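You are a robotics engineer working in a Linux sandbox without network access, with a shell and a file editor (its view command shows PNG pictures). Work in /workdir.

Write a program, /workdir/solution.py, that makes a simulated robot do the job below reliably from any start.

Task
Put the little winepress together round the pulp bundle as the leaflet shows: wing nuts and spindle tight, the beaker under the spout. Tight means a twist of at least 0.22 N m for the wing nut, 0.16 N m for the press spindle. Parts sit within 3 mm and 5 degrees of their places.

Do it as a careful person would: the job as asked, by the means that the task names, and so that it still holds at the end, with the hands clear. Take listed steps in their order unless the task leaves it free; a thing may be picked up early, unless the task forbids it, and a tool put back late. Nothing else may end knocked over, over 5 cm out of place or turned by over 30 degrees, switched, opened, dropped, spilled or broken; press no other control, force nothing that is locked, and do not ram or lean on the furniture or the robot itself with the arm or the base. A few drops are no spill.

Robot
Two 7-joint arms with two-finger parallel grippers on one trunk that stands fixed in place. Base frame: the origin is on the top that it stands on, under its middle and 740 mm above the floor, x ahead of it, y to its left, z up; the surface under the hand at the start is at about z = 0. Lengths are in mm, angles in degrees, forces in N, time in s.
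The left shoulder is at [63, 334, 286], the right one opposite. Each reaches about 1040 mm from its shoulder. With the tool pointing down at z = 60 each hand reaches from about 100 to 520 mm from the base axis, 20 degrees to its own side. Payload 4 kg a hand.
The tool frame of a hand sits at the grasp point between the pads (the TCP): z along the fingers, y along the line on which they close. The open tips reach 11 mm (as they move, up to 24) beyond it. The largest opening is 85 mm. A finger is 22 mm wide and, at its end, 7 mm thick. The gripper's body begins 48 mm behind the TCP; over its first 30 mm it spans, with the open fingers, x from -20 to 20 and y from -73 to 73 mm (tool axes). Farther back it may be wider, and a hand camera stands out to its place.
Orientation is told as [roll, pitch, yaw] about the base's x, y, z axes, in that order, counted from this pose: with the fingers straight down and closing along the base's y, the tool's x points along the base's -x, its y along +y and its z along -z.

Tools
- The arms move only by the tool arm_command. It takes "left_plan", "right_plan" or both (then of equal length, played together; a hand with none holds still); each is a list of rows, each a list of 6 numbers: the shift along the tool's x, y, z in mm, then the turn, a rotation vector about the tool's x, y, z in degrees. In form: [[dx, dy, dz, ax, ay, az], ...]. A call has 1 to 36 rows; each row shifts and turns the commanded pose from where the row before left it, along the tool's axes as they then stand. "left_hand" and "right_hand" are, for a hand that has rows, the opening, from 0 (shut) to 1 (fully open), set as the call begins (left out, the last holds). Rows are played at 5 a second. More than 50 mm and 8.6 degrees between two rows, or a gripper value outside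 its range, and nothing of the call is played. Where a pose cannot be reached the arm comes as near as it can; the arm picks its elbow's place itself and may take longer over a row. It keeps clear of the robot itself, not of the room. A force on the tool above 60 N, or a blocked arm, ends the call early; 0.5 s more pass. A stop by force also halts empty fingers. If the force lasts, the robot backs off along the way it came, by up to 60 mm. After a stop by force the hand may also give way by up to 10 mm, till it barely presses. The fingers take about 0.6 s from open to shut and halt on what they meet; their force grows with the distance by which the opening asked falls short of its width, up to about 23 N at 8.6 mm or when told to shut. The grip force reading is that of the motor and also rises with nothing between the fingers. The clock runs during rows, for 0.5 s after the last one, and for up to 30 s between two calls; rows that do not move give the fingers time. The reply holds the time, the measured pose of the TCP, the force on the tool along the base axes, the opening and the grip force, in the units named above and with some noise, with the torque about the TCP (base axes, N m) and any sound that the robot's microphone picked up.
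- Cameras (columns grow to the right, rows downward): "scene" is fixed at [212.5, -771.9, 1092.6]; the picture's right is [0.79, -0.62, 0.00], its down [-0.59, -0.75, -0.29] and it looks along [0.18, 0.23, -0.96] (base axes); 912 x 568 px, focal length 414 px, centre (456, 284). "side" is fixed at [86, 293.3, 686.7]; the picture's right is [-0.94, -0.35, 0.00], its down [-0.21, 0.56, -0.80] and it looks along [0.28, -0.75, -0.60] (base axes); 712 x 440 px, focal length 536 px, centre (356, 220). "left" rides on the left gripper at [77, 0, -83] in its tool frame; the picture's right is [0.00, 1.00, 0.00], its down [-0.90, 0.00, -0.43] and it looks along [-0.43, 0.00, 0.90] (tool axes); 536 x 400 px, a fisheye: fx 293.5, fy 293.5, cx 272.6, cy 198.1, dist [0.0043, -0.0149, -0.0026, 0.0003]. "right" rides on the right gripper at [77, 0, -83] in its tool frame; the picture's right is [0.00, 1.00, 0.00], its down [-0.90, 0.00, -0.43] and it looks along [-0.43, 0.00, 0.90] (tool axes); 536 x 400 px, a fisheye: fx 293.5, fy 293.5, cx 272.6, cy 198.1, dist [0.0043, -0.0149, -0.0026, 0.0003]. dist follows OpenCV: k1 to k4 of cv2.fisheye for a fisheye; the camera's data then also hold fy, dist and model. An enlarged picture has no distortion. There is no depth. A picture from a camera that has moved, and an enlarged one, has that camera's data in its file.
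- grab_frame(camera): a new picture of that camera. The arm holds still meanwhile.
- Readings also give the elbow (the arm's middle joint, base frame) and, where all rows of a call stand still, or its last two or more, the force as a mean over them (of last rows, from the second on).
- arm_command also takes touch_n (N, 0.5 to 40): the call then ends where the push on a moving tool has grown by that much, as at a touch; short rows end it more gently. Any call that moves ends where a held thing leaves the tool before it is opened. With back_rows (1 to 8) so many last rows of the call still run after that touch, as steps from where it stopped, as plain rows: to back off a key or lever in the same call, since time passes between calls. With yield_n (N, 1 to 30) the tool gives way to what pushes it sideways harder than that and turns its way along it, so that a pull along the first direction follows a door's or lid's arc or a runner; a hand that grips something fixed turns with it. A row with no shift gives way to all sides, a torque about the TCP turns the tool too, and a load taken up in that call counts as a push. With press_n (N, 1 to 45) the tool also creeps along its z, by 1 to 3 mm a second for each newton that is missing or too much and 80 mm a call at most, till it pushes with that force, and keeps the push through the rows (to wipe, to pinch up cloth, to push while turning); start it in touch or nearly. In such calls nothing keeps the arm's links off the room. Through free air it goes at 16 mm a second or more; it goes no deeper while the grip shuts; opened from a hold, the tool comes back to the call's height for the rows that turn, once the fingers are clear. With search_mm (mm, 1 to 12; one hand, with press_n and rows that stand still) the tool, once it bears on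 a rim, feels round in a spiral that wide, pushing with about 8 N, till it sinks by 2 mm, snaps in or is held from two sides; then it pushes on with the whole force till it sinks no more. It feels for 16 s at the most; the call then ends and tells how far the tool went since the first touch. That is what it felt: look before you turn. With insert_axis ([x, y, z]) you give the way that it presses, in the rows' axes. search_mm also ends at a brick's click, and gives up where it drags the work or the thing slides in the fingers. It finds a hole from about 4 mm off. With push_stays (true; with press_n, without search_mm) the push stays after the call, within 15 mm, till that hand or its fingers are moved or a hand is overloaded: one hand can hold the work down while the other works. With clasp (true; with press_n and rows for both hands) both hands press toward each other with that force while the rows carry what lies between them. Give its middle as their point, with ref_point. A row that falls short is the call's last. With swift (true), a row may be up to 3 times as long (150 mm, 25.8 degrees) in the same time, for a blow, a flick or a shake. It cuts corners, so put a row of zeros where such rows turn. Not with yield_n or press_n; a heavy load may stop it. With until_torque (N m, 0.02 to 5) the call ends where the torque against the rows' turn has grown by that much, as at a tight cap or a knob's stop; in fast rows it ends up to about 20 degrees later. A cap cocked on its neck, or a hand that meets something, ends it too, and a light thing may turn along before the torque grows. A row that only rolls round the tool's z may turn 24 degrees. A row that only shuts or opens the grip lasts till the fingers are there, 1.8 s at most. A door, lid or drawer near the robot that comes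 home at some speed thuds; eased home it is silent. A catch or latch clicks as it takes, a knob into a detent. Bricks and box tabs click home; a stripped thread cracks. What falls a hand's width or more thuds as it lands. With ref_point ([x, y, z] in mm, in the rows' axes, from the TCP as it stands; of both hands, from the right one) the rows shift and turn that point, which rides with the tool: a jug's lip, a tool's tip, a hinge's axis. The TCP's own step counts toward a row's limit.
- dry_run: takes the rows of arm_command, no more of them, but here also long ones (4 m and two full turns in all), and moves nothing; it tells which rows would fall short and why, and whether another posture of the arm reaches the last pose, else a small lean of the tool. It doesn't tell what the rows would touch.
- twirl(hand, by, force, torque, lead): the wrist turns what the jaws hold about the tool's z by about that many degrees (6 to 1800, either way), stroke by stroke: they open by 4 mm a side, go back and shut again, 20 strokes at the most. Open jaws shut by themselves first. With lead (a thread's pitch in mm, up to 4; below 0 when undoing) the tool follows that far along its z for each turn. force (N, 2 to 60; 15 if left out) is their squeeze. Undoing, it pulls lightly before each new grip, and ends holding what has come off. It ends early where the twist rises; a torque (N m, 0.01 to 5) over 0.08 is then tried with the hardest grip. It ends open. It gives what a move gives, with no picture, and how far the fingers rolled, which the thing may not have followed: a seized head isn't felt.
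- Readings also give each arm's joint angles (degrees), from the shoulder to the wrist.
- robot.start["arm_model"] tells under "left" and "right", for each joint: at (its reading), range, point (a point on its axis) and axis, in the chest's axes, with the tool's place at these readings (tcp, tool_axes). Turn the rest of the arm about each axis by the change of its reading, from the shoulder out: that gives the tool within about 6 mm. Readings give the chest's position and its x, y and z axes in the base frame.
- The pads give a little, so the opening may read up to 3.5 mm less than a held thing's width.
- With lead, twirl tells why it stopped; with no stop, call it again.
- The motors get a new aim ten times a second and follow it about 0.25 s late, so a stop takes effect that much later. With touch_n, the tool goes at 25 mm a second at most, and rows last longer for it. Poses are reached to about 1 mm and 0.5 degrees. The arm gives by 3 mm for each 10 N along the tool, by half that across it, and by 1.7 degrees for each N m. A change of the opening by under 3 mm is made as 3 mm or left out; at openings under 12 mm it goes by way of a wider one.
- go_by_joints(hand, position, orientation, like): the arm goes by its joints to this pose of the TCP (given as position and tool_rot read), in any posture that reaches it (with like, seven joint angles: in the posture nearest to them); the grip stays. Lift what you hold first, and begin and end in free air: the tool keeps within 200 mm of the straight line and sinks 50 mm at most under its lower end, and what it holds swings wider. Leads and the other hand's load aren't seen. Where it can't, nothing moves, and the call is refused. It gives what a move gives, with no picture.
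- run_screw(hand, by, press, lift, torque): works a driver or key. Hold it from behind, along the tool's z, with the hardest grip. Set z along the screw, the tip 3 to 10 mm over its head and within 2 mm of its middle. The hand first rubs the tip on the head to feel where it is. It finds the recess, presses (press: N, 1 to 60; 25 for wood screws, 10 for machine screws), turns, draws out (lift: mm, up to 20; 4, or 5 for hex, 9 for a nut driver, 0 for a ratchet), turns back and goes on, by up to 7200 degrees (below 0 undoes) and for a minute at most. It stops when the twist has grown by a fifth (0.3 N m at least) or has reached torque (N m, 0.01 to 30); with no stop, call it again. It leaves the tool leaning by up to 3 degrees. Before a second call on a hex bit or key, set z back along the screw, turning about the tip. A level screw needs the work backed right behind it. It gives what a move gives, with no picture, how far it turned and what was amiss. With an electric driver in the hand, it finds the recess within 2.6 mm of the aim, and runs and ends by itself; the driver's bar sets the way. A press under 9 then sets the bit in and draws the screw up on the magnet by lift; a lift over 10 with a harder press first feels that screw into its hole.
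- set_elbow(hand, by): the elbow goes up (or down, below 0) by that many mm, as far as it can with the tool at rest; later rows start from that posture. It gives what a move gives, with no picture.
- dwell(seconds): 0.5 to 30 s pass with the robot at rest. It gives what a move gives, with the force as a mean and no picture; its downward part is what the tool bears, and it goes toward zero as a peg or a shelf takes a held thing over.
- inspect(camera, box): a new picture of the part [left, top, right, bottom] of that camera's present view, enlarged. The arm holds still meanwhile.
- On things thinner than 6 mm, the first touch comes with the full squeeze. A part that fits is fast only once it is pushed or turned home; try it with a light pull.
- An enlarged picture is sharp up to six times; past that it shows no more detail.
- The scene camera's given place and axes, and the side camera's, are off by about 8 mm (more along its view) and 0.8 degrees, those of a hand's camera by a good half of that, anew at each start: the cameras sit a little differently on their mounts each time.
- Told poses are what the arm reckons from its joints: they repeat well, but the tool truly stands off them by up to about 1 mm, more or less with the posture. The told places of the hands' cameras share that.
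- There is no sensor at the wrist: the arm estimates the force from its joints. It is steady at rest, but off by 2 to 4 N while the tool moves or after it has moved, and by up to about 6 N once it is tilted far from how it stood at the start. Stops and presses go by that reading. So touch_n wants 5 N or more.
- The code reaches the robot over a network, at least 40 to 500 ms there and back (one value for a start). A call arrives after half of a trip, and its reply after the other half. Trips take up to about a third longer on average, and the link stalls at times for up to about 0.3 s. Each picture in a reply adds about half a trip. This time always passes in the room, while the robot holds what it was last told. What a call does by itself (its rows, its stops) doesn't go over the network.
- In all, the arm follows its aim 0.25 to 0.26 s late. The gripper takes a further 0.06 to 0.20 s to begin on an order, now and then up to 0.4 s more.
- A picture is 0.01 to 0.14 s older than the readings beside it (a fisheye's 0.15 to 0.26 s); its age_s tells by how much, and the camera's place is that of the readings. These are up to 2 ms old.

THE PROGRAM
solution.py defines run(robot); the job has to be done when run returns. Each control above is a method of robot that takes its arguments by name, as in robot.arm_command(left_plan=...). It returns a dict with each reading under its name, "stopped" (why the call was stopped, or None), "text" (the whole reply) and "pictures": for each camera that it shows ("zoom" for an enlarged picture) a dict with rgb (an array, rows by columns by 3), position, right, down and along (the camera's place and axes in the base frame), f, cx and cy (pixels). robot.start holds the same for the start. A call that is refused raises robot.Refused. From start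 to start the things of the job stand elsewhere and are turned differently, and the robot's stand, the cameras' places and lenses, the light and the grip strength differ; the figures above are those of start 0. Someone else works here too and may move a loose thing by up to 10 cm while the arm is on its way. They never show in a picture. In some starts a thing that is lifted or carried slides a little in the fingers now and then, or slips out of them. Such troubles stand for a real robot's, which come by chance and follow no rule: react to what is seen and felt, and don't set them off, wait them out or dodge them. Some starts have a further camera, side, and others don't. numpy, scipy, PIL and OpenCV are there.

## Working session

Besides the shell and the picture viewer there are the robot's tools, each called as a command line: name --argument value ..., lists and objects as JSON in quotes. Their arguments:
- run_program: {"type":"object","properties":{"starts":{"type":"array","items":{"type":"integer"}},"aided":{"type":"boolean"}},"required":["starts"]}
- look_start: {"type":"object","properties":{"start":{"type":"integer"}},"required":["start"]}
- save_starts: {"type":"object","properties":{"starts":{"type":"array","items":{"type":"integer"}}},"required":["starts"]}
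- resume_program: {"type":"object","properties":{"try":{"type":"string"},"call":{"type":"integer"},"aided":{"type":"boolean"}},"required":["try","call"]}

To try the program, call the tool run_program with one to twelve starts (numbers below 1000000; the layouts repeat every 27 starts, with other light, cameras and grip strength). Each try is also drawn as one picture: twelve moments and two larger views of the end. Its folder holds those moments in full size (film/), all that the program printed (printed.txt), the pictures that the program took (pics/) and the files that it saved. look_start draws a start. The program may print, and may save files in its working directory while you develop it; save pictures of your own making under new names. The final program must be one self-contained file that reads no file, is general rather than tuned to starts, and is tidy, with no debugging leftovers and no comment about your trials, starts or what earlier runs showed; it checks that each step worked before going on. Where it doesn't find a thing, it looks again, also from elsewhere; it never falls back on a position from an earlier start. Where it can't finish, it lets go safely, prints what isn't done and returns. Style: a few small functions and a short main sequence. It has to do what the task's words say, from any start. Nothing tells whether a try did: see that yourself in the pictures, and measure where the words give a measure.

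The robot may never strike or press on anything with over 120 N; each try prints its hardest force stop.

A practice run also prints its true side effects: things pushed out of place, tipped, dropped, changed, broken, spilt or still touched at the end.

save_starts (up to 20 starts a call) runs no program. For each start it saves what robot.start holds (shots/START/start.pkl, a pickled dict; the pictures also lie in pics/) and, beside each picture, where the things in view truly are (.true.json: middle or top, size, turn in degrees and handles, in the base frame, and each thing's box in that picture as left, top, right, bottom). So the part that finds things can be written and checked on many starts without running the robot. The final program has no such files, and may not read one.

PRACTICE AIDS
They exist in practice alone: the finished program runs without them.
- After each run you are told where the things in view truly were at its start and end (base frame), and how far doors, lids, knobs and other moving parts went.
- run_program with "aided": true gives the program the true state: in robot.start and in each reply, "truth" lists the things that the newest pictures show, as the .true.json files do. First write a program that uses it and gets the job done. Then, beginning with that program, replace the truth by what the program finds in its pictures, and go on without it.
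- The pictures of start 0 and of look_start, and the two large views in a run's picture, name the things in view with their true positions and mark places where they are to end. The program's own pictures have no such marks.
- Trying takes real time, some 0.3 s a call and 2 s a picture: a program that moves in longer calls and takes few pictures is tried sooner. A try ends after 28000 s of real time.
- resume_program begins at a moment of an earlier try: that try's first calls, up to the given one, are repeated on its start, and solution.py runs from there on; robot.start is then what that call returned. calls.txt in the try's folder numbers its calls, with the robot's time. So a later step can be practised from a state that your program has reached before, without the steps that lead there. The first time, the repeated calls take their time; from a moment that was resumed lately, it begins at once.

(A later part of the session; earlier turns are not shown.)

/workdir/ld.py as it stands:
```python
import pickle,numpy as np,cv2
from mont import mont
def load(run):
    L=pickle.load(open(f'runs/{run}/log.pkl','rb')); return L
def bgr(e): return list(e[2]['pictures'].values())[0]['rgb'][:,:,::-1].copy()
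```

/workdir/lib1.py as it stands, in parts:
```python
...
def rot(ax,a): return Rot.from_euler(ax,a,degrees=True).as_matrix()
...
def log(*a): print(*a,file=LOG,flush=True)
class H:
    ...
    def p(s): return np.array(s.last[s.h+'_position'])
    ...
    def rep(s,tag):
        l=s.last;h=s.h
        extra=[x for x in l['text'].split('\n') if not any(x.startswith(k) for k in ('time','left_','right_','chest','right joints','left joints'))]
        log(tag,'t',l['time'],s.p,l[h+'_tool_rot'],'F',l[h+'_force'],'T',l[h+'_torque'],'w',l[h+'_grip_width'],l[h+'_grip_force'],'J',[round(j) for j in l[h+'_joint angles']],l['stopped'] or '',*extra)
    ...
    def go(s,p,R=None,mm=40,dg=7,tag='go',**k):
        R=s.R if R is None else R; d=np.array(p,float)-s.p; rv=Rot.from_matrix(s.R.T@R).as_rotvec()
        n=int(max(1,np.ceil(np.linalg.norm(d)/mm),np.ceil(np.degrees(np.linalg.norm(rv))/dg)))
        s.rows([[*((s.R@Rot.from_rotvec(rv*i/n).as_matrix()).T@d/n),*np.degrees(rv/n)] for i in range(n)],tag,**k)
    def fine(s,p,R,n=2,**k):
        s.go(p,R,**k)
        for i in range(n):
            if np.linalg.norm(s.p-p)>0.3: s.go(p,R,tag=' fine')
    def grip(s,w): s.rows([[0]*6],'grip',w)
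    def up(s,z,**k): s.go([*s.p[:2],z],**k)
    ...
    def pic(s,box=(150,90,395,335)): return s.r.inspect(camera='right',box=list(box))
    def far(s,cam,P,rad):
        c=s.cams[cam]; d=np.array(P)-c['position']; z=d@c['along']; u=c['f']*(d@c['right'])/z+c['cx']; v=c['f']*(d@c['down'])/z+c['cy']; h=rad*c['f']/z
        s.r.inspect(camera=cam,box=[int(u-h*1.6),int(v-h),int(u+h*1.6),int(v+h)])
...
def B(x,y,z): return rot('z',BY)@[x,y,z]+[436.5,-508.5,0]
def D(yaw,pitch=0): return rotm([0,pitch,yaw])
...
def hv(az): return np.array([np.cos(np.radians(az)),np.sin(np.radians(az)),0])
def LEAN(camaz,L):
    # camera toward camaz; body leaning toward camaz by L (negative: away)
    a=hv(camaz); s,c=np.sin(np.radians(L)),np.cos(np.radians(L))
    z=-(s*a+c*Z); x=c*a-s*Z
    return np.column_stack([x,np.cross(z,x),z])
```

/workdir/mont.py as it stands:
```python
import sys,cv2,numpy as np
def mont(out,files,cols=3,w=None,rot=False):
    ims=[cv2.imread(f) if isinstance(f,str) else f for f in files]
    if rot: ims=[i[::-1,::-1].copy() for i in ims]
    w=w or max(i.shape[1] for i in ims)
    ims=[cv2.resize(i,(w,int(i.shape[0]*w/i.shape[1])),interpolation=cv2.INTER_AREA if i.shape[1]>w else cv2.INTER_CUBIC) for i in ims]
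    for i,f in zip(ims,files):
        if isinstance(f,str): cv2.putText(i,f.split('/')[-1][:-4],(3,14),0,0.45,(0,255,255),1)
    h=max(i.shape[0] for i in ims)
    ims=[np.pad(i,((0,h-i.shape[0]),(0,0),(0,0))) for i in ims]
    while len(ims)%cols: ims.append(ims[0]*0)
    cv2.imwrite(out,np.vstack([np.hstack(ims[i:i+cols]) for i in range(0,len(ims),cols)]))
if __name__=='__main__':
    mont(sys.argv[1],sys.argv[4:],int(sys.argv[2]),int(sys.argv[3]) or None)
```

View /workdir/my/m1.png

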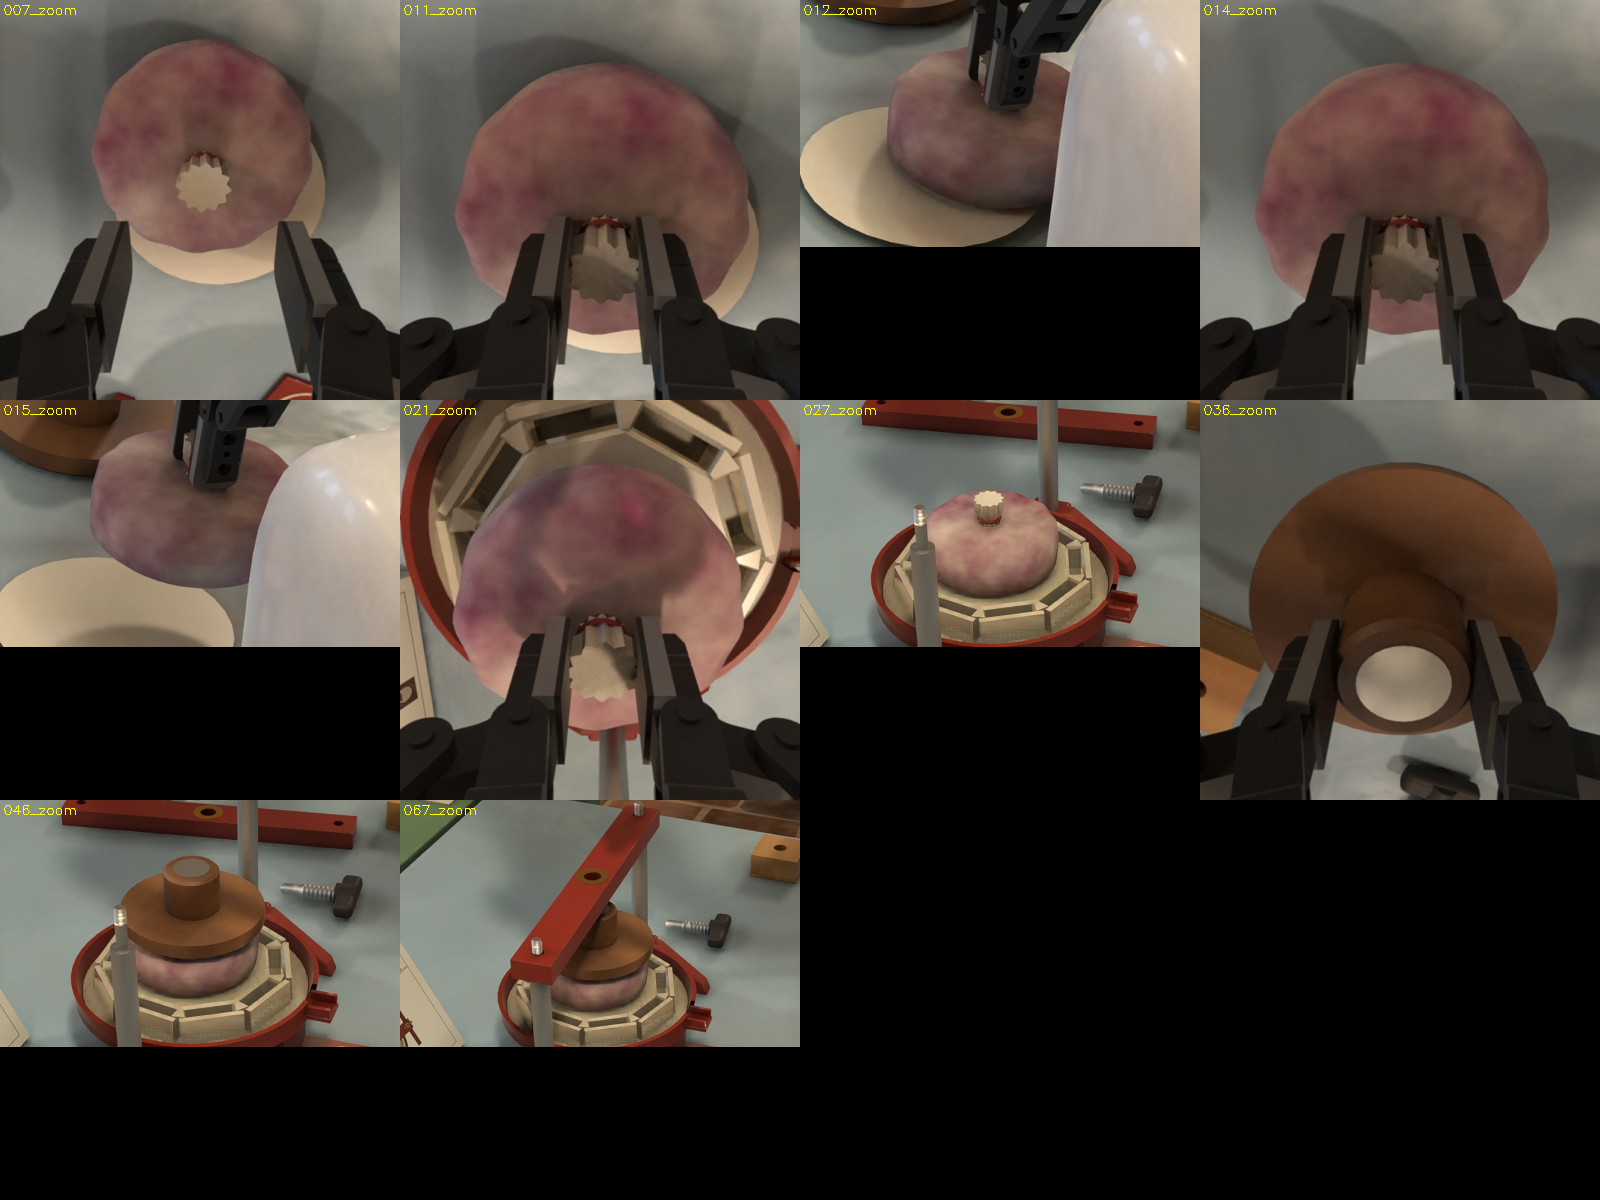

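```bash
cd /workdir
python3 - <<'EOF'
import pickle,numpy as np
s=pickle.load(open('shots/0/start.pkl','rb'))
print(s.keys())
m=s['arm_model']['right']
print(m if not isinstance(m,dict) else '\n'.join(f'{k}: {v}' for k,v in m.items()))
for k in (1,12,26):
    s=pickle.load(open(f'shots/{k}/start.pkl','rb')); print(s['right_joint angles'],s['right_position'],s['left_joint angles'],s['left_position'])
print({k:(v if k!='rgb' else v.shape) for k,v in s['pictures']['right'].items()})
EOF
python3 -c "
from ld import *
L=load('005_start0')
ims=[]
for i in [22,24,31,32,33,34,12,13]:
    im=bgr(L[i]); cv2.putText(im,str(i),(3,20),0,0.7,(0,255,255),2); ims.append(im)
mont('my/m1.png',ims,4,400)
"; python3 mont.py my/m2.png 4 400 runs/003_start0/pics/00*zoom.png runs/004_start0/pics/0*zoom.png
```

```text
dict_keys(['stopped', 'text', 'time', 'left_position', 'left_tool_rot', 'left_force', 'left_torque', 'left_grip_width', 'left_grip_force', 'left_joint angles', 'left_elbow', 'right_position', 'right_tool_rot', 'right_force', 'right_torque', 'right_grip_width', 'right_grip_force', 'right_joint angles', 'right_elbow', 'chest position', 'chest axes', 'pictures', 'arm_model'])
at: [0.32, 6.96, 32.5, 91.18, -3.76, 82.99, -147.55]
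range: [[-175.0, 175.0], [-126.0, 126.0], [-175.0, 175.0], [2.0, 145.0], [-175.0, 175.0], [-117.0, 117.0], [-175.0, 175.0]]
point: [[60.0, -330.0, -128.3], [60.0, -335.4, 0.0], [85.6, -341.6, 208.9], [114.4, -336.1, 417.3], [292.3, -441.6, 391.3], [381.2, -497.9, 378.3], [381.2, -497.7, 210.9]]
axis: [[0.0, 0.0, 1.0], [-0.0057, 1.0, 0.0], [-0.1211, -0.0007, -0.9926], [0.5285, 0.8464, -0.0651], [-0.8376, 0.5324, 0.1226], [0.5365, 0.8439, 0.0001], [0.0004, -0.0004, 1.0]]
slides: [False, False, False, False, False, False, False]
tcp: [381.1, -497.6, 68.8]
tool_axes: [[-1.0, -0.0001, 0.0004], [-0.0001, 1.0, 0.0004], [-0.0004, 0.0004, -1.0]]
[19.5, 11.7, 52.4, 89.6, -9.3, 83.3, -146.6] [411.4, -473.9, 349.7] [45.3, 36.5, 2.3, 39.4, -1.4, 104.1, 136.2] [456.2, -60.2, 390.7]
[103.8, -40.8, 67.2, 101.0, 37.3, 95.9, 141.7] [375.1, -393.1, 335.2] [37.9, 43.4, 3.4, 42.4, -2.4, 94.3, 144.5] [541.9, -31.6, 305.1]
[111.7, -30.8, 66.0, 98.6, 27.9, 94.3, 133.3] [356.7, -289.4, 367.9] [17.1, 36.1, -23.8, 61.4, 13.8, 84.9, 142.0] [539.8, 65.8, 292.0]
{'position': array([ 280.2, -289.8,  451.5]), 'right': array([-7.0e-04,  1.0e+00,  3.4e-03]), 'down': array([ 9.023e-01, -8.000e-04,  4.311e-01]), 'along': array([ 0.4311,  0.0034, -0.9023]), 'f': 293.5, 'cx': 272.6, 'cy': 198.1, 'fy': 293.5, 'dist': array([ 0.0043, -0.0149, -0.0026,  0.0003]), 'model': 'fisheye', 'age_s': 0.171, 'rgb': (400, 536, 3)}
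```

View /workdir/my/m1.png

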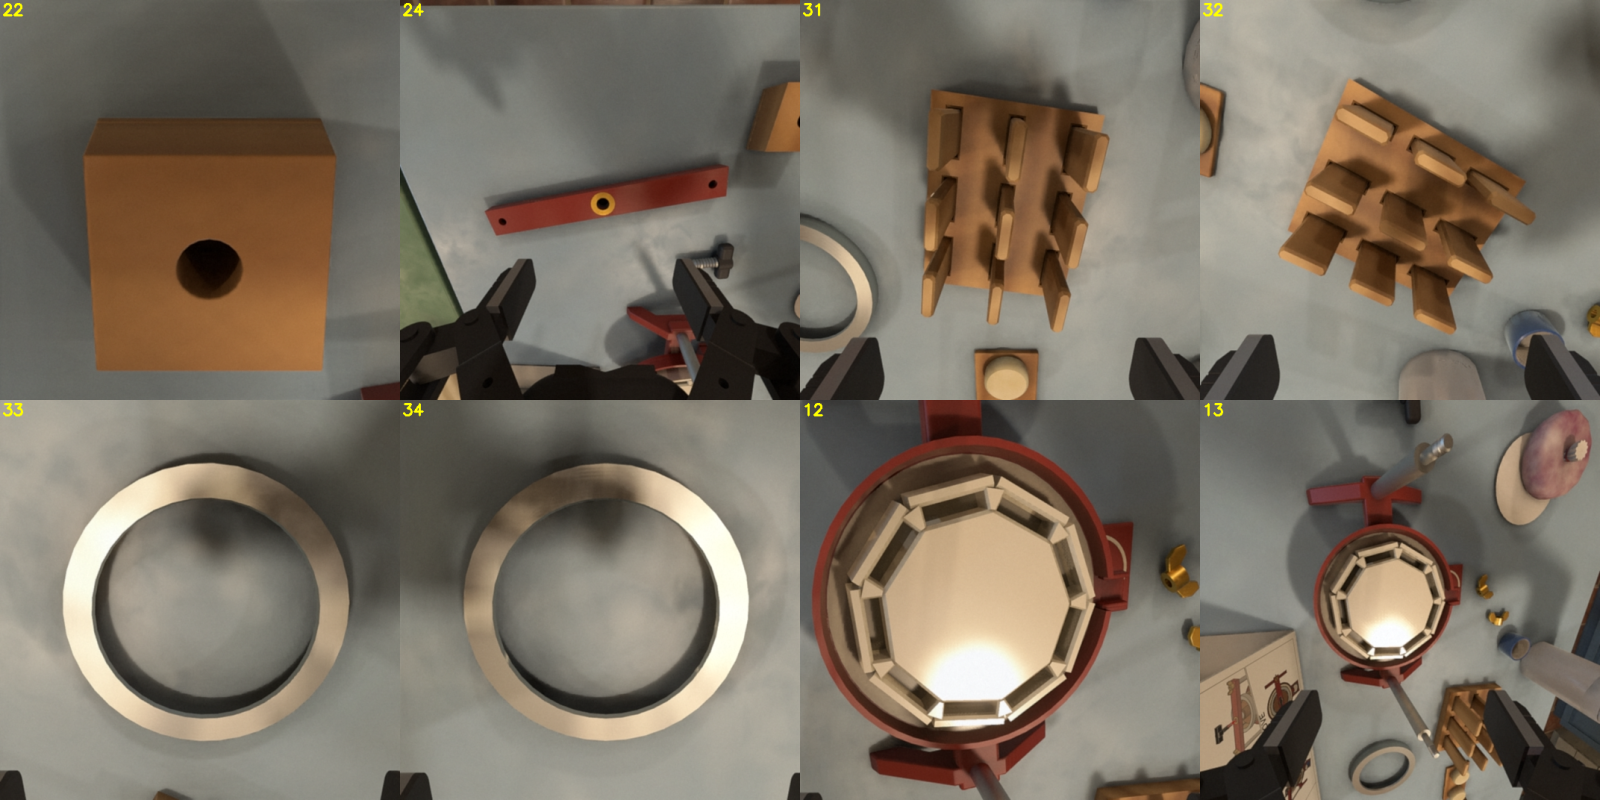

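View /workdir/my/m2.png

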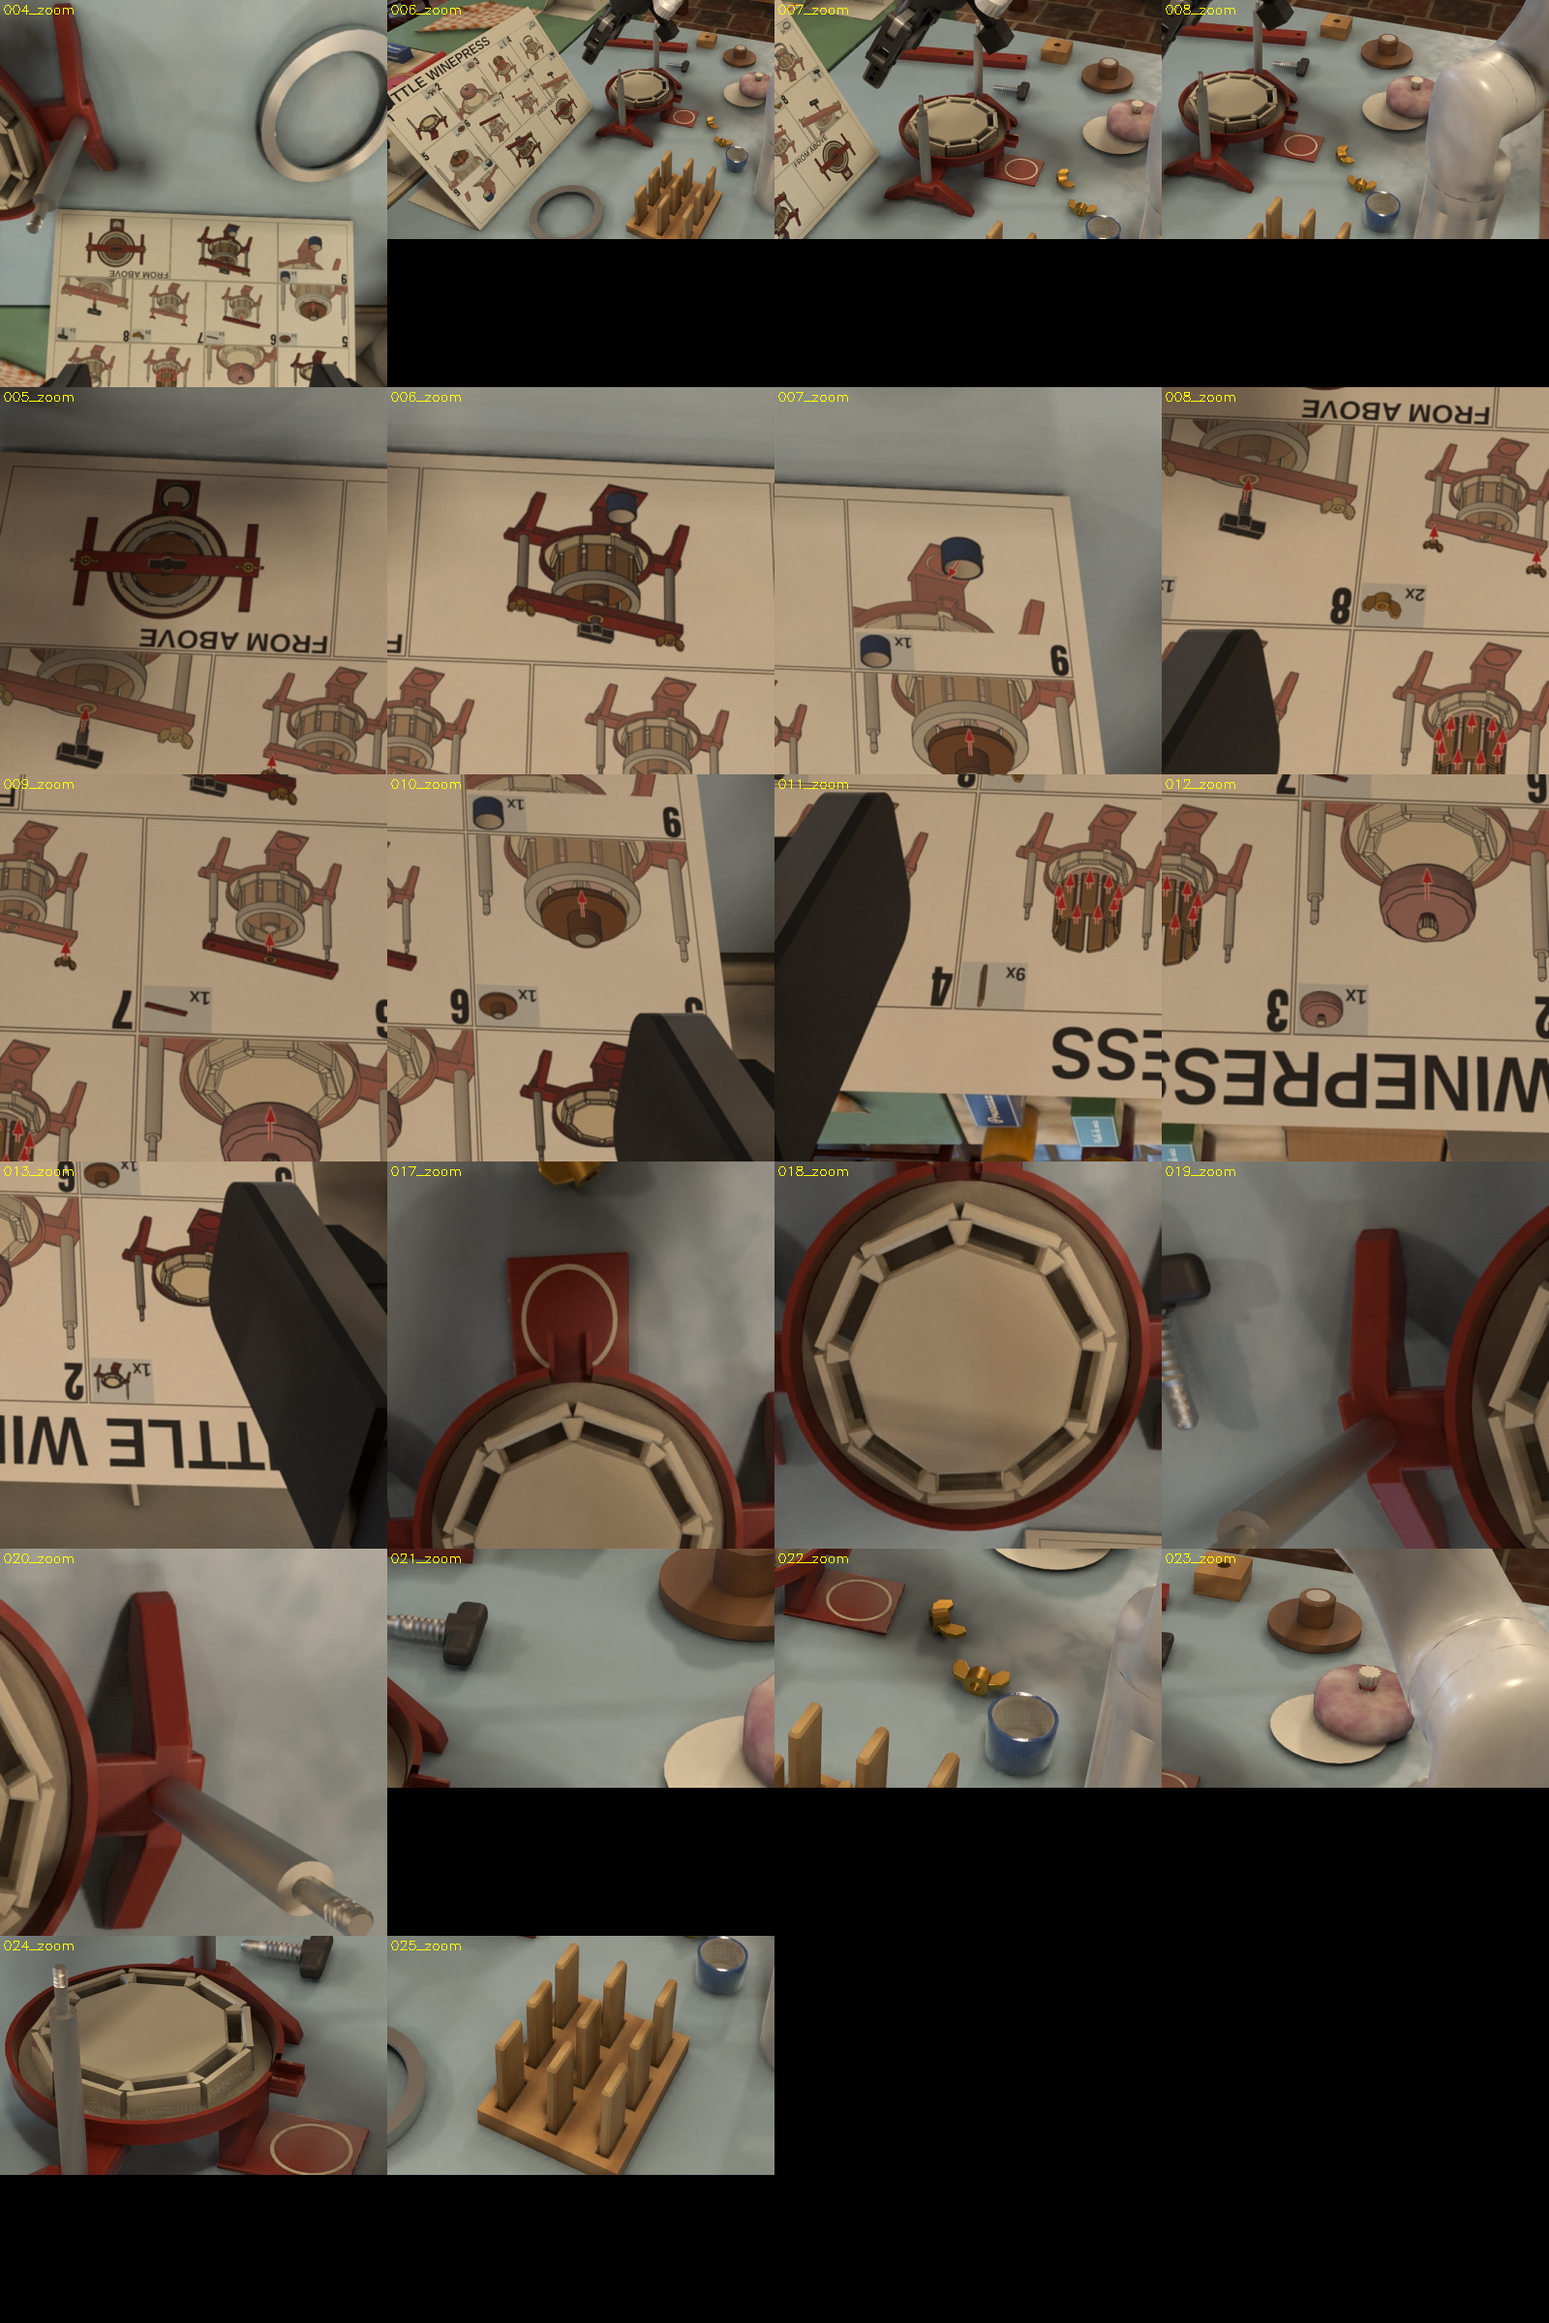

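```bash
cd /workdir && tail -2 runs/012_start0/calls.txt; cat > t1.py <<'EOF'
def run(robot):
    h=H(robot)
    # outline: tool z perpendicular to the side camera's ray
    P=np.array([330,-230,330.]); d=P-h.cams['side']['position']; d/=np.linalg.norm(d)
    az=np.degrees(np.arctan2(d[1],d[0])); el=np.degrees(np.arcsin(-d[2]))
    R=LEAN(az,el); h.go(P,D(az+180)); h.go(P,R); h.far('side',P-R[:,2]*70,110); h.grip(9); h.far('side',P-R[:,2]*70,110)
    R2=R@rot('z',90); h.go(P,R2,w=46); h.far('side',P-R[:,2]*70,110); h.go(P,D(az+90))
    # hoop
    c=np.array([440,-134,0.]); p=c+hv(-90)*63.3
    h.go([*p[:2],200],D(0),w=35); h.go([*p[:2],70]); h.pic((60,0,460,400)); h.go([*p[:2],19+24.3-9]); h.grip(0); h.up(100,mm=8); h.pic((60,0,460,400)); h.up(300)
    h.go([350,-230,350],LEAN(180,0)@rot('x',-60)); h.far('side',h.p+h.R@[0,63,20],90);
    h.go([350,-230,350],LEAN(180,0)@rot('x',60)); h.far('side',h.p+h.R@[0,63,20],90); h.go([*p[:2],200],D(0)); h.go([*p[:2],45]); h.go([*p[:2],30],mm=3,touch_n=6); h.grip(35); h.up(300)
    # spindle
    top=np.array([377.5,-733.5,11]); a=hv(-174.9); c=top-8.5*a
    R=LEAN(-174.9,20); off=np.array([2,0,15.0]); p=c-R@off
    h.go([350,-600,320],D(5.1),w=72); h.go(p-R[:,2]*60+[0,0,60],R); h.go(p-R[:,2]*40,R); h.pic(); h.fine(p,R,1); h.grip(0); h.up(120,mm=10); h.pic(); h.up(330)
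    R2=LEAN(70,-70); S=B(0,0,190); p2=S+[0,0,64.5]-R2@off
    h.go([380,-600,340],LEAN(70,0)); h.go(p2+[0,0,60],R2); h.fine(p2+[0,0,8],R2); h.pic(); h.far('side',S+[0,0,30],60)
    h.go(p2+[0,0,-30],R2,mm=3,touch_n=6,tag='touch'); log('tip z',(h.p+h.R@off)[2]-64.5); h.pic(); h.grip(70); h.go(h.p-h.R[:,2]*50); h.far('side',S+[0,0,30],60); h.pic()
    h.up(340)
    h.last=robot.go_by_joints(hand='right',position=[300,-400,350],orientation=[0,0,90]); h.rep('joints')
EOF
cat lib1.py t1.py > solution.py
```

```text
54 84.4 s arm_command
55 84.6 s inspect
```

resume_program --try "012_start0" --call 54

```text
start 0: the program ran to its end; ended at 173 s after 51 calls; force stops 0; side effects: none; picture: runs/013_start0/film.png
truly, at the start (base frame, mm): winepress base middle [409.0, -510.0, 101.0], turned -87.0 degrees; oak stave middle [201.0, -160.0, 52.0], turned -98.0 degrees; oak stave middle [194.0, -212.0, 52.0], turned -98.0 degrees; oak stave middle [188.0, -263.0, 52.0], turned -98.0 degrees; oak stave middle [249.0, -167.0, 52.0], turned -98.0 degrees; oak stave middle [242.0, -218.0, 52.0], turned -98.0 degrees; oak stave middle [235.0, -270.0, 52.0], turned -98.0 degrees; oak stave middle [297.0, -173.0, 52.0], turned -98.0 degrees; oak stave middle [290.0, -225.0, 52.0], turned -98.0 degrees; oak stave middle [283.0, -276.0, 52.0], turned -98.0 degrees; tied pulp bundle middle [165.0, -692.0, 33.0], turned 40.0 degrees; steel hoop middle [440.0, -134.0, 10.0], turned -72.0 degrees; wooden follower middle [246.0, -850.0, 22.0], turned -82.0 degrees; crossbeam middle [555.0, -824.0, 9.0], turned -169.0 degrees; juice beaker middle [159.0, -390.0, 19.0], turned -33.0 degrees; wing nut middle [245.0, -508.0, 10.0], turned -59.0 degrees
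truly, at the end (base frame, mm): winepress base middle [409.0, -510.0, 101.0], turned -87.0 degrees; oak stave middle [201.0, -160.0, 52.0], turned -98.0 degrees; oak stave middle [194.0, -212.0, 52.0], turned -98.0 degrees; oak stave middle [188.0, -263.0, 52.0], turned -98.0 degrees; oak stave middle [249.0, -167.0, 52.0], turned -98.0 degrees; oak stave middle [242.0, -218.0, 52.0], turned -98.0 degrees; oak stave middle [235.0, -270.0, 52.0], turned -98.0 degrees; oak stave middle [297.0, -173.0, 52.0], turned -98.0 degrees; oak stave middle [290.0, -225.0, 52.0], turned -98.0 degrees; oak stave middle [283.0, -276.0, 52.0], turned -98.0 degrees; tied pulp bundle middle [439.0, -508.0, 106.0], turned 103.0 degrees; steel hoop middle [444.0, -133.0, 10.0], turned -75.0 degrees; wooden follower middle [436.0, -509.0, 136.0], turned -22.0 degrees; crossbeam middle [436.0, -509.0, 181.0], turned -87.0 degrees; juice beaker middle [159.0, -390.0, 19.0], turned -33.0 degrees; wing nut middle [245.0, -508.0, 10.0], turned -59.0 degrees
```

```bash
cd /workdir; cut -c1-200 runs/013_start0/log.txt | awk '{ if ($0 ~ /stopped|reach|grip|tip|joints/) print }' ; tail -3 runs/013_start0/log.txt | cut -c1-300; python3 mont.py my/m1.png 3 530 $(ls runs/013_start0/pics/*zoom.png | tail -14 | head -3) $(ls runs/013_start0/pics/*zoom.png | tail -9 | head -2); python3 mont.py my/m2.png 5 320 $(ls runs/013_start0/pics/*zoom.png | tail -11 | head -2) $(ls runs/013_start0/pics/*zoom.png | tail -7)
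```

```text
grip t 89.9 [ 330.9 -230.4  330.1] [-0.2, -32.0, 114.9] F [0.3, -0.9, 0.3] T [0.07, -0.2, -0.13] w 8.9 0.1 J [3, 6, 13, 104, -27, 89, -50] 
grip t 105.8 [ 440.1 -197.2   34.8] [-0.5, 0.3, 0.3] F [0.9, -0.3, 0.7] T [-0.13, 0.14, -0.14] w 15.2 22.6 J [-119, -64, -104, 113, -69, 68, -135] 
go t 126.7 [ 440.5 -196.1   34.8] [-0.2, -0.1, 0.1] F [1.5, -0.3, 1.9] T [-0.04, 0.33, -0.08] w 15.2 22.4 J [-118, -67, -100, 113, -72, 72, -133] stopped in row 6 (right hand): the force on the tool c
grip t 127.9 [ 440.5 -196.1   34.8] [-0.2, -0.1, 0.2] F [2.0, -0.5, 1.7] T [0.07, 0.28, -0.08] w 35.6 0.0 J [-118, -67, -100, 113, -72, 72, -133] 
go t 135.0 [ 351.2 -611.2  305. ] [-0.3, -1.5, 5.0] F [-2.7, 0.0, -0.7] T [-0.11, -0.33, 0.0] w 72.3 0.1 J [-175, -41, -84, 90, -42, 94, -85]  right hand out of reach, approached as far as the arm can
go t 135.9 [ 352.3 -612.4  302.2] [-0.5, -1.9, 5.1] F [-1.8, -1.7, -1.4] T [0.1, -0.22, 0.03] w 72.3 0.1 J [-175, -40, -85, 91, -42, 92, -86]  right hand out of reach, approached as far as the arm can
go t 137.1 [ 353.3 -613.8  298.3] [-0.9, -2.2, 5.6] F [-0.2, -0.5, -0.2] T [-0.03, 0.07, 0.0] w 72.3 0.1 J [-175, -41, -84, 92, -43, 92, -84]  right hand out of reach, approached as far as the arm can
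 fine t 138.0 [ 354.  -614.4  296.2] [-1.2, -2.5, 5.6] F [-1.7, -0.2, 0.2] T [-0.13, -0.17, -0.03] w 72.3 0.0 J [-175, -40, -86, 92, -42, 90, -85]  right hand out of reach, approached as far as the ar
grip t 139.5 [ 354.1 -614.2  296.2] [-1.2, -2.6, 5.6] F [-1.3, -0.2, 0.4] T [-0.12, -0.12, -0.03] w 0.0 15.3 J [-175, -40, -86, 92, -42, 90, -85] 
go t 141.0 [ 354.7 -614.6  267.2] [-1.2, -2.5, 5.6] F [-0.7, 0.1, 0.6] T [-0.02, -0.07, -0.04] w 0.0 14.9 J [-175, -42, -87, 96, -45, 87, -82]  right hand out of reach, approached as far as the arm ca
go t 145.9 [ 374.8 -601.9  338.4] [0.2, -0.8, -86.3] F [0.3, 0.3, -1.3] T [0.0, 0.16, 0.02] w 0.0 14.8 J [-175, -48, -74, 83, -48, 106, -175]  right hand out of reach, approached as far as the arm can
go t 146.8 [ 374.4 -600.4  338.2] [0.2, -0.7, -86.2] F [-0.9, -0.3, -0.3] T [0.08, -0.02, 0.04] w 0.0 14.9 J [-175, -48, -74, 83, -48, 106, -175]  right hand out of reach, approached as far as the arm
go t 147.7 [ 375.1 -599.5  337.4] [0.6, -0.3, -86.7] F [-0.9, -1.3, 0.4] T [0.2, -0.13, -0.03] w 0.0 14.7 J [-175, -48, -74, 83, -48, 106, -176]  right hand out of reach, approached as far as the arm 
 fine t 148.6 [ 374.9 -598.2  336.1] [0.6, -0.3, -86.7] F [-0.8, -1.2, 0.4] T [0.15, -0.07, -0.03] w 0.0 15.2 J [-175, -48, -74, 84, -48, 106, -176]  right hand out of reach, approached as far as the 
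 fine t 149.5 [ 374.7 -596.9  336.3] [0.9, 0.0, -86.7] F [0.9, -1.1, -0.2] T [0.16, 0.21, 0.0] w 0.0 14.6 J [-175, -48, -74, 84, -48, 106, -176]  right hand out of reach, approached as far as the arm 
tip z 201.73935623811246
grip t 163.0 [ 382.  -528.3  280.1] [7.4, 14.9, -89.6] F [0.6, -0.1, -0.1] T [-0.07, 0.17, -0.01] w 70.3 0.1 J [-176, -48, -80, 96, -53, 108, -175] 
go t 164.0 [ 379.3 -530.1  295.7] [7.9, 14.6, -89.5] F [0.9, -1.1, -0.4] T [0.23, 0.06, -0.02] w 70.3 0.1 J [-176, -47, -79, 95, -52, 110, -175]  right hand out of reach, approached as far as the arm 
go t 165.8 [ 378.8 -527.5  328. ] [7.8, 13.8, -89.5] F [-0.7, -0.5, -0.8] T [0.21, -0.11, -0.13] w 70.3 0.0 J [-175, -47, -73, 91, -53, 116, -175]  right hand out of reach, approached as far as the ar
joints t 172.4 [ 300.3 -399.4  349.3] [0.0, -0.1, 89.9] F [-0.6, 0.1, 1.7] T [-0.14, 0.06, 0.08] w 70.3 0.0 J [-71, -11, -43, 105, -8, 83, -60] 
go t 164.0 [ 379.3 -530.1  295.7] [7.9, 14.6, -89.5] F [0.9, -1.1, -0.4] T [0.23, 0.06, -0.02] w 70.3 0.1 J [-176, -47, -79, 95, -52, 110, -175]  right hand out of reach, approached as far as the arm can: row 1 (row 1: joint 1, 7 at its end (1 is at the shoulder); short by 9.0 mm and 0.0 degrees)
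go t 165.8 [ 378.8 -527.5  328. ] [7.8, 13.8, -89.5] F [-0.7, -0.5, -0.8] T [0.21, -0.11, -0.13] w 70.3 0.0 J [-175, -47, -73, 91, -53, 116, -175]  right hand out of reach, approached as far as the arm can: row 2 (row 2: joint 1, 6, 7 at its end (1 is at the shoulder); short by 12.0 mm and 0.0 degre
joints t 172.4 [ 300.3 -399.4  349.3] [0.0, -0.1, 89.9] F [-0.6, 0.1, 1.7] T [-0.14, 0.06, 0.08] w 70.3 0.0 J [-71, -11, -43, 105, -8, 83, -60] 
```

View /workdir/my/m1.png

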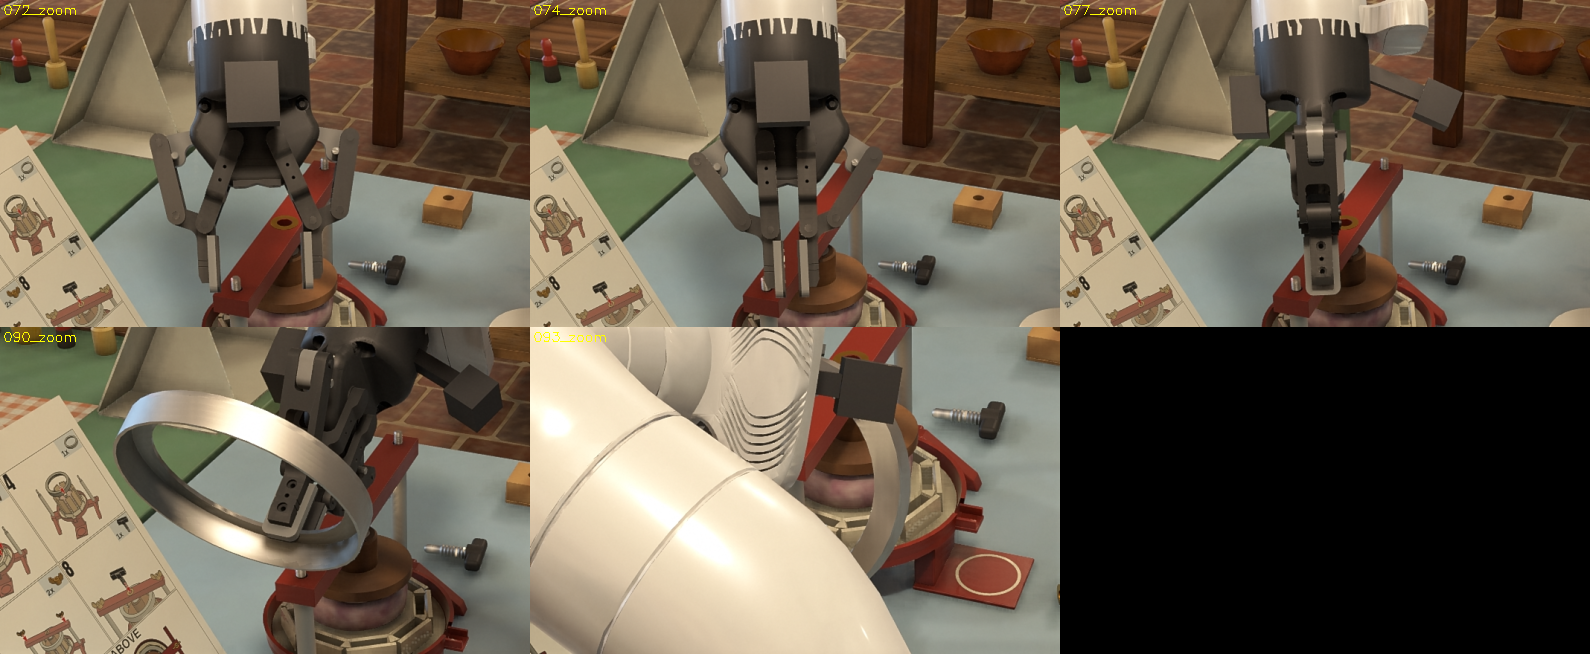

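View /workdir/my/m2.png

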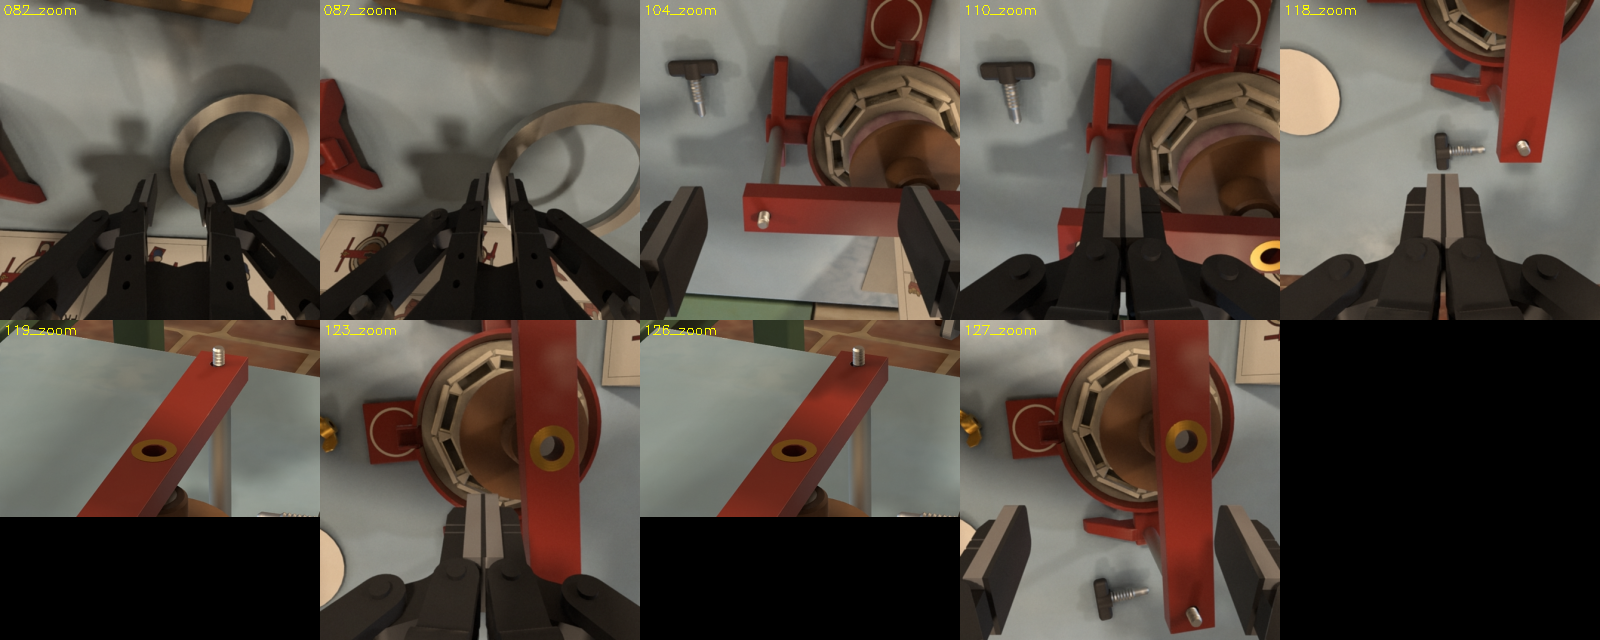

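```bash
cd /workdir
cat g4.py | head -50; grep -o 'stopped in row.*' runs/007_start0/log.txt | cut -c1-260 | sort | uniq | head; python3 -c "
from ld import *
L=load('006_start14')
mont('my/m1.png',[bgr(e) for e in L if 'pictures' in e[2]][:6],3,536)
"
```

```text
from geo import *
import pickle
L=load('005_start0')
p=pickle.load(open('my/p1.pkl','rb')); Ds=['D%d'%i for i in range(6)]
def cyl(c,r,z0,z1,eye,n=8):
    d=eye[:2]-np.array(c[:2]); dist=np.linalg.norm(d); a=np.arctan2(d[1],d[0]); b=np.arccos(r/dist)
    return cat([seg([c[0]+r*np.cos(a+s*b),c[1]+r*np.sin(a+s*b),z0],[c[0]+r*np.cos(a+s*b),c[1]+r*np.sin(a+s*b),z1],n) for s in (-1,1)])
p.update(ao=70.4,zo=80,ai=54.6,zi=77.5,am=64.3,r1=87,ry=-118,rr1=25,rr2=28,zp=3,pw=33,pe=-150,px=125,pr=9,zs=174,sr=4,zt=202,rf=87,zf=60)
def base(p,v):
    E=[circ([0,0,p['zr']],p['r2'],60,-80,260),circ([0,0,p['zr']],p['r1'],60,-80,260)]
    for k in range(9):
        E+=[xf(cat([seg([p['ao'],-23,p['zo']],[p['ao'],23,p['zo']],8),seg([p['ai'],-16,p['zi']],[p['ai'],16,p['zi']],5),seg([p['am'],-16,p['zi']],[p['am'],16,p['zi']],5)]),rz(-70+40*k))]
    E+=[circ([0,p['ry'],p['zp']],p['rr1'],20,170,370),circ([0,p['ry'],p['zp']],p['rr2'],20,170,370)]
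    E+=[seg([-p['pw'],p['pe'],p['zp']],[p['pw'],p['pe'],p['zp']])]+[seg([s*p['pw'],p['pe'],p['zp']],[s*p['pw'],-105,p['zp']]) for s in (-1,1)]
    eye=(v.t-[p['x'],p['y'],0])@rz(p['yaw'])
    for s in (-1,1): E+=[cyl([s*p['px'],0],p['pr'],70,170,eye),circ([s*p['px'],0,p['zs']],p['pr'],16),cyl([s*p['px'],0],p['sr'],180,198,eye,4),circ([s*p['px'],0,p['zt']],3.3,8)]
    return xf(cat(E),rz(p['yaw']),[p['x'],p['y'],0])
vs=[V(e) for e in L if e[0] in('base','basew')]
fr=['x','y','yaw','zr','r1','r2','ao','zo','ai','zi','am','ry','rr1','rr2','zp','pw','pe','px','pr','zs','sr','zt']
p=fit(base,p,fr+Ds,vs,(5,3,2))
vk=['v%d_%d'%(i,k) for i in range(len(vs)) for k in range(3)]; p.update({k:0. for k in vk})
p=fit(base,p,fr+Ds+vk,vs,(2,2))
p={k:v for k,v in p.items() if k not in vk}
pickle.dump(p,open('my/p2.pkl','wb'))
D=np.array([p[k] for k in Ds])
def at(i,u,z):
    t,d=V(L[i]).ray(u,D); return t+d*(z-t[2])/d[2]
S=536/480
def m(u,c,r): return ((u[0]-480*c)*S,(u[1]-480*r)*S)
print('follower'); q=dict(p,x=246,y=-850,R=53,z=12,cr=12,cz=45,kr=18,kz=42)
fit(lambda p,v:cat([circ([p['x'],p['y'],p['z']],p['R']),circ([p['x'],p['y'],p['cz']],p['cr'],30),circ([p['x'],p['y'],p['kz']],p['kr'],30)]),q,['x','y','R','z','cr','cz','kr','kz'],[V(L[i]) for i in (19,20,21)],(14,8,4,2),'my/f.png')
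print('hoop'); q=dict(p,x=440,y=-134,R=71.5,r=55,z=19)
fit(lambda p,v:cat([circ([p['x'],p['y'],p['z']],p['R']),circ([p['x'],p['y'],p['z']],p['r'])]),q,['x','y','R','r','z'],[V(L[i]) for i in (33,34)],(14,8,4,2))
print('beam'); q=dict(p,x=555,y=-824,yaw=11,l=141,w=17,z=18,h=125,hr=5,b1=6.5,b2=12)
fit(lambda p,v:xf(cat([seg([-p['l'],s*p['w'],p['z']],[p['l'],s*p['w'],p['z']],30) for s in (-1,1)]+[seg([s*p['l'],-17,p['z']],[s*p['l'],17,p['z']]) for s in (-1,1)]+[circ([s*p['h'],0,p['z']],p['hr'],16) for s in (-1,1)]+[circ([0,0,p['z']],p[k],20) for k in ('b1','b2')]),rz(p['yaw']),[p['x'],p['y'],0]),q,['x','y','yaw','l','w','z','h','hr','b1','b2'],[V(L[i]) for i in (24,25)],(6,3,2,2))
def T(name,*a):
    X,e=tri([V(L[i]) for i in a[::2]],a[1::2],D); print(name,X,e); return X
h=T('block hole',22,m((1211,803),2,1),23,m((1627,709),3,1))
print([at(22,m(u,2,1),h[2]) for u in ((1061,667),(1363,667),(1347,924),(1077,924),(1171,803),(1251,803))])
k=T('knot',26,m((1208,1236),2,2),27,m((1686,1240),3,2),28,m((249,239),0,0)); print(at(28,m((211,239),0,0),k[2]),at(28,m((288,239),0,0),k[2]))
print('nut',[at(30,m(u,2,0),11.5) for u in ((1169,283),(1116,270),(1094,221),(1103,179),(1139,177),(1169,228),(1262,226),(1290,173),(1326,173),(1337,219),(1316,266),(1266,282))], [at(30,m(u,2,0),9.5) for u in ((1168,299),(1266,298),(1169,231),(1262,230))])
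print('rack',[at(31,m(u,3,0),20) for u in ((1598,108),(1803,136))],[at(32,m(u,0,1),20) for u in ((180,574),(389,696),(106,754))])
T('rack corner',31,m((1598,108),3,0),32,m((106,754),0,1)); T('rack corner',31,m((1803,136),3,0),32,m((180,574),0,1))
print('spindle',[at(16,m(u,0,0),10) for u in ((245,150),(215,211),(24,156),(130,197),(5,392),(40,181),(97,200))],[at(17,m(u,1,0),10) for u in ((835,242),(767,198),(783,125),(825,20),(580,0))],[at(18,m(u,2,0),10) for u in ((1233,325),(1250,272),(1242,357),(1335,280),(1440,36),(1365,272),(1428,282))])
stopped in row 11 (right hand): the force on the tool changed by as much as was asked; the commanded pose now lies on the row's line, as far along as the tool got stopped in row 11 (right hand): the force on the tool changed by as much as was asked; the comman
stopped in row 12 (right hand): the force on the tool changed by as much as was asked; the commanded pose now lies on the row's line, as far along as the tool got stopped in row 12 (right hand): the force on the tool changed by as much as was asked; the comman
stopped in row 2 (right hand): the held thing left the tool; the commanded pose is now the measured one stopped in row 2 (right hand): the held thing left the tool; the commanded pose is now the measured one
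```

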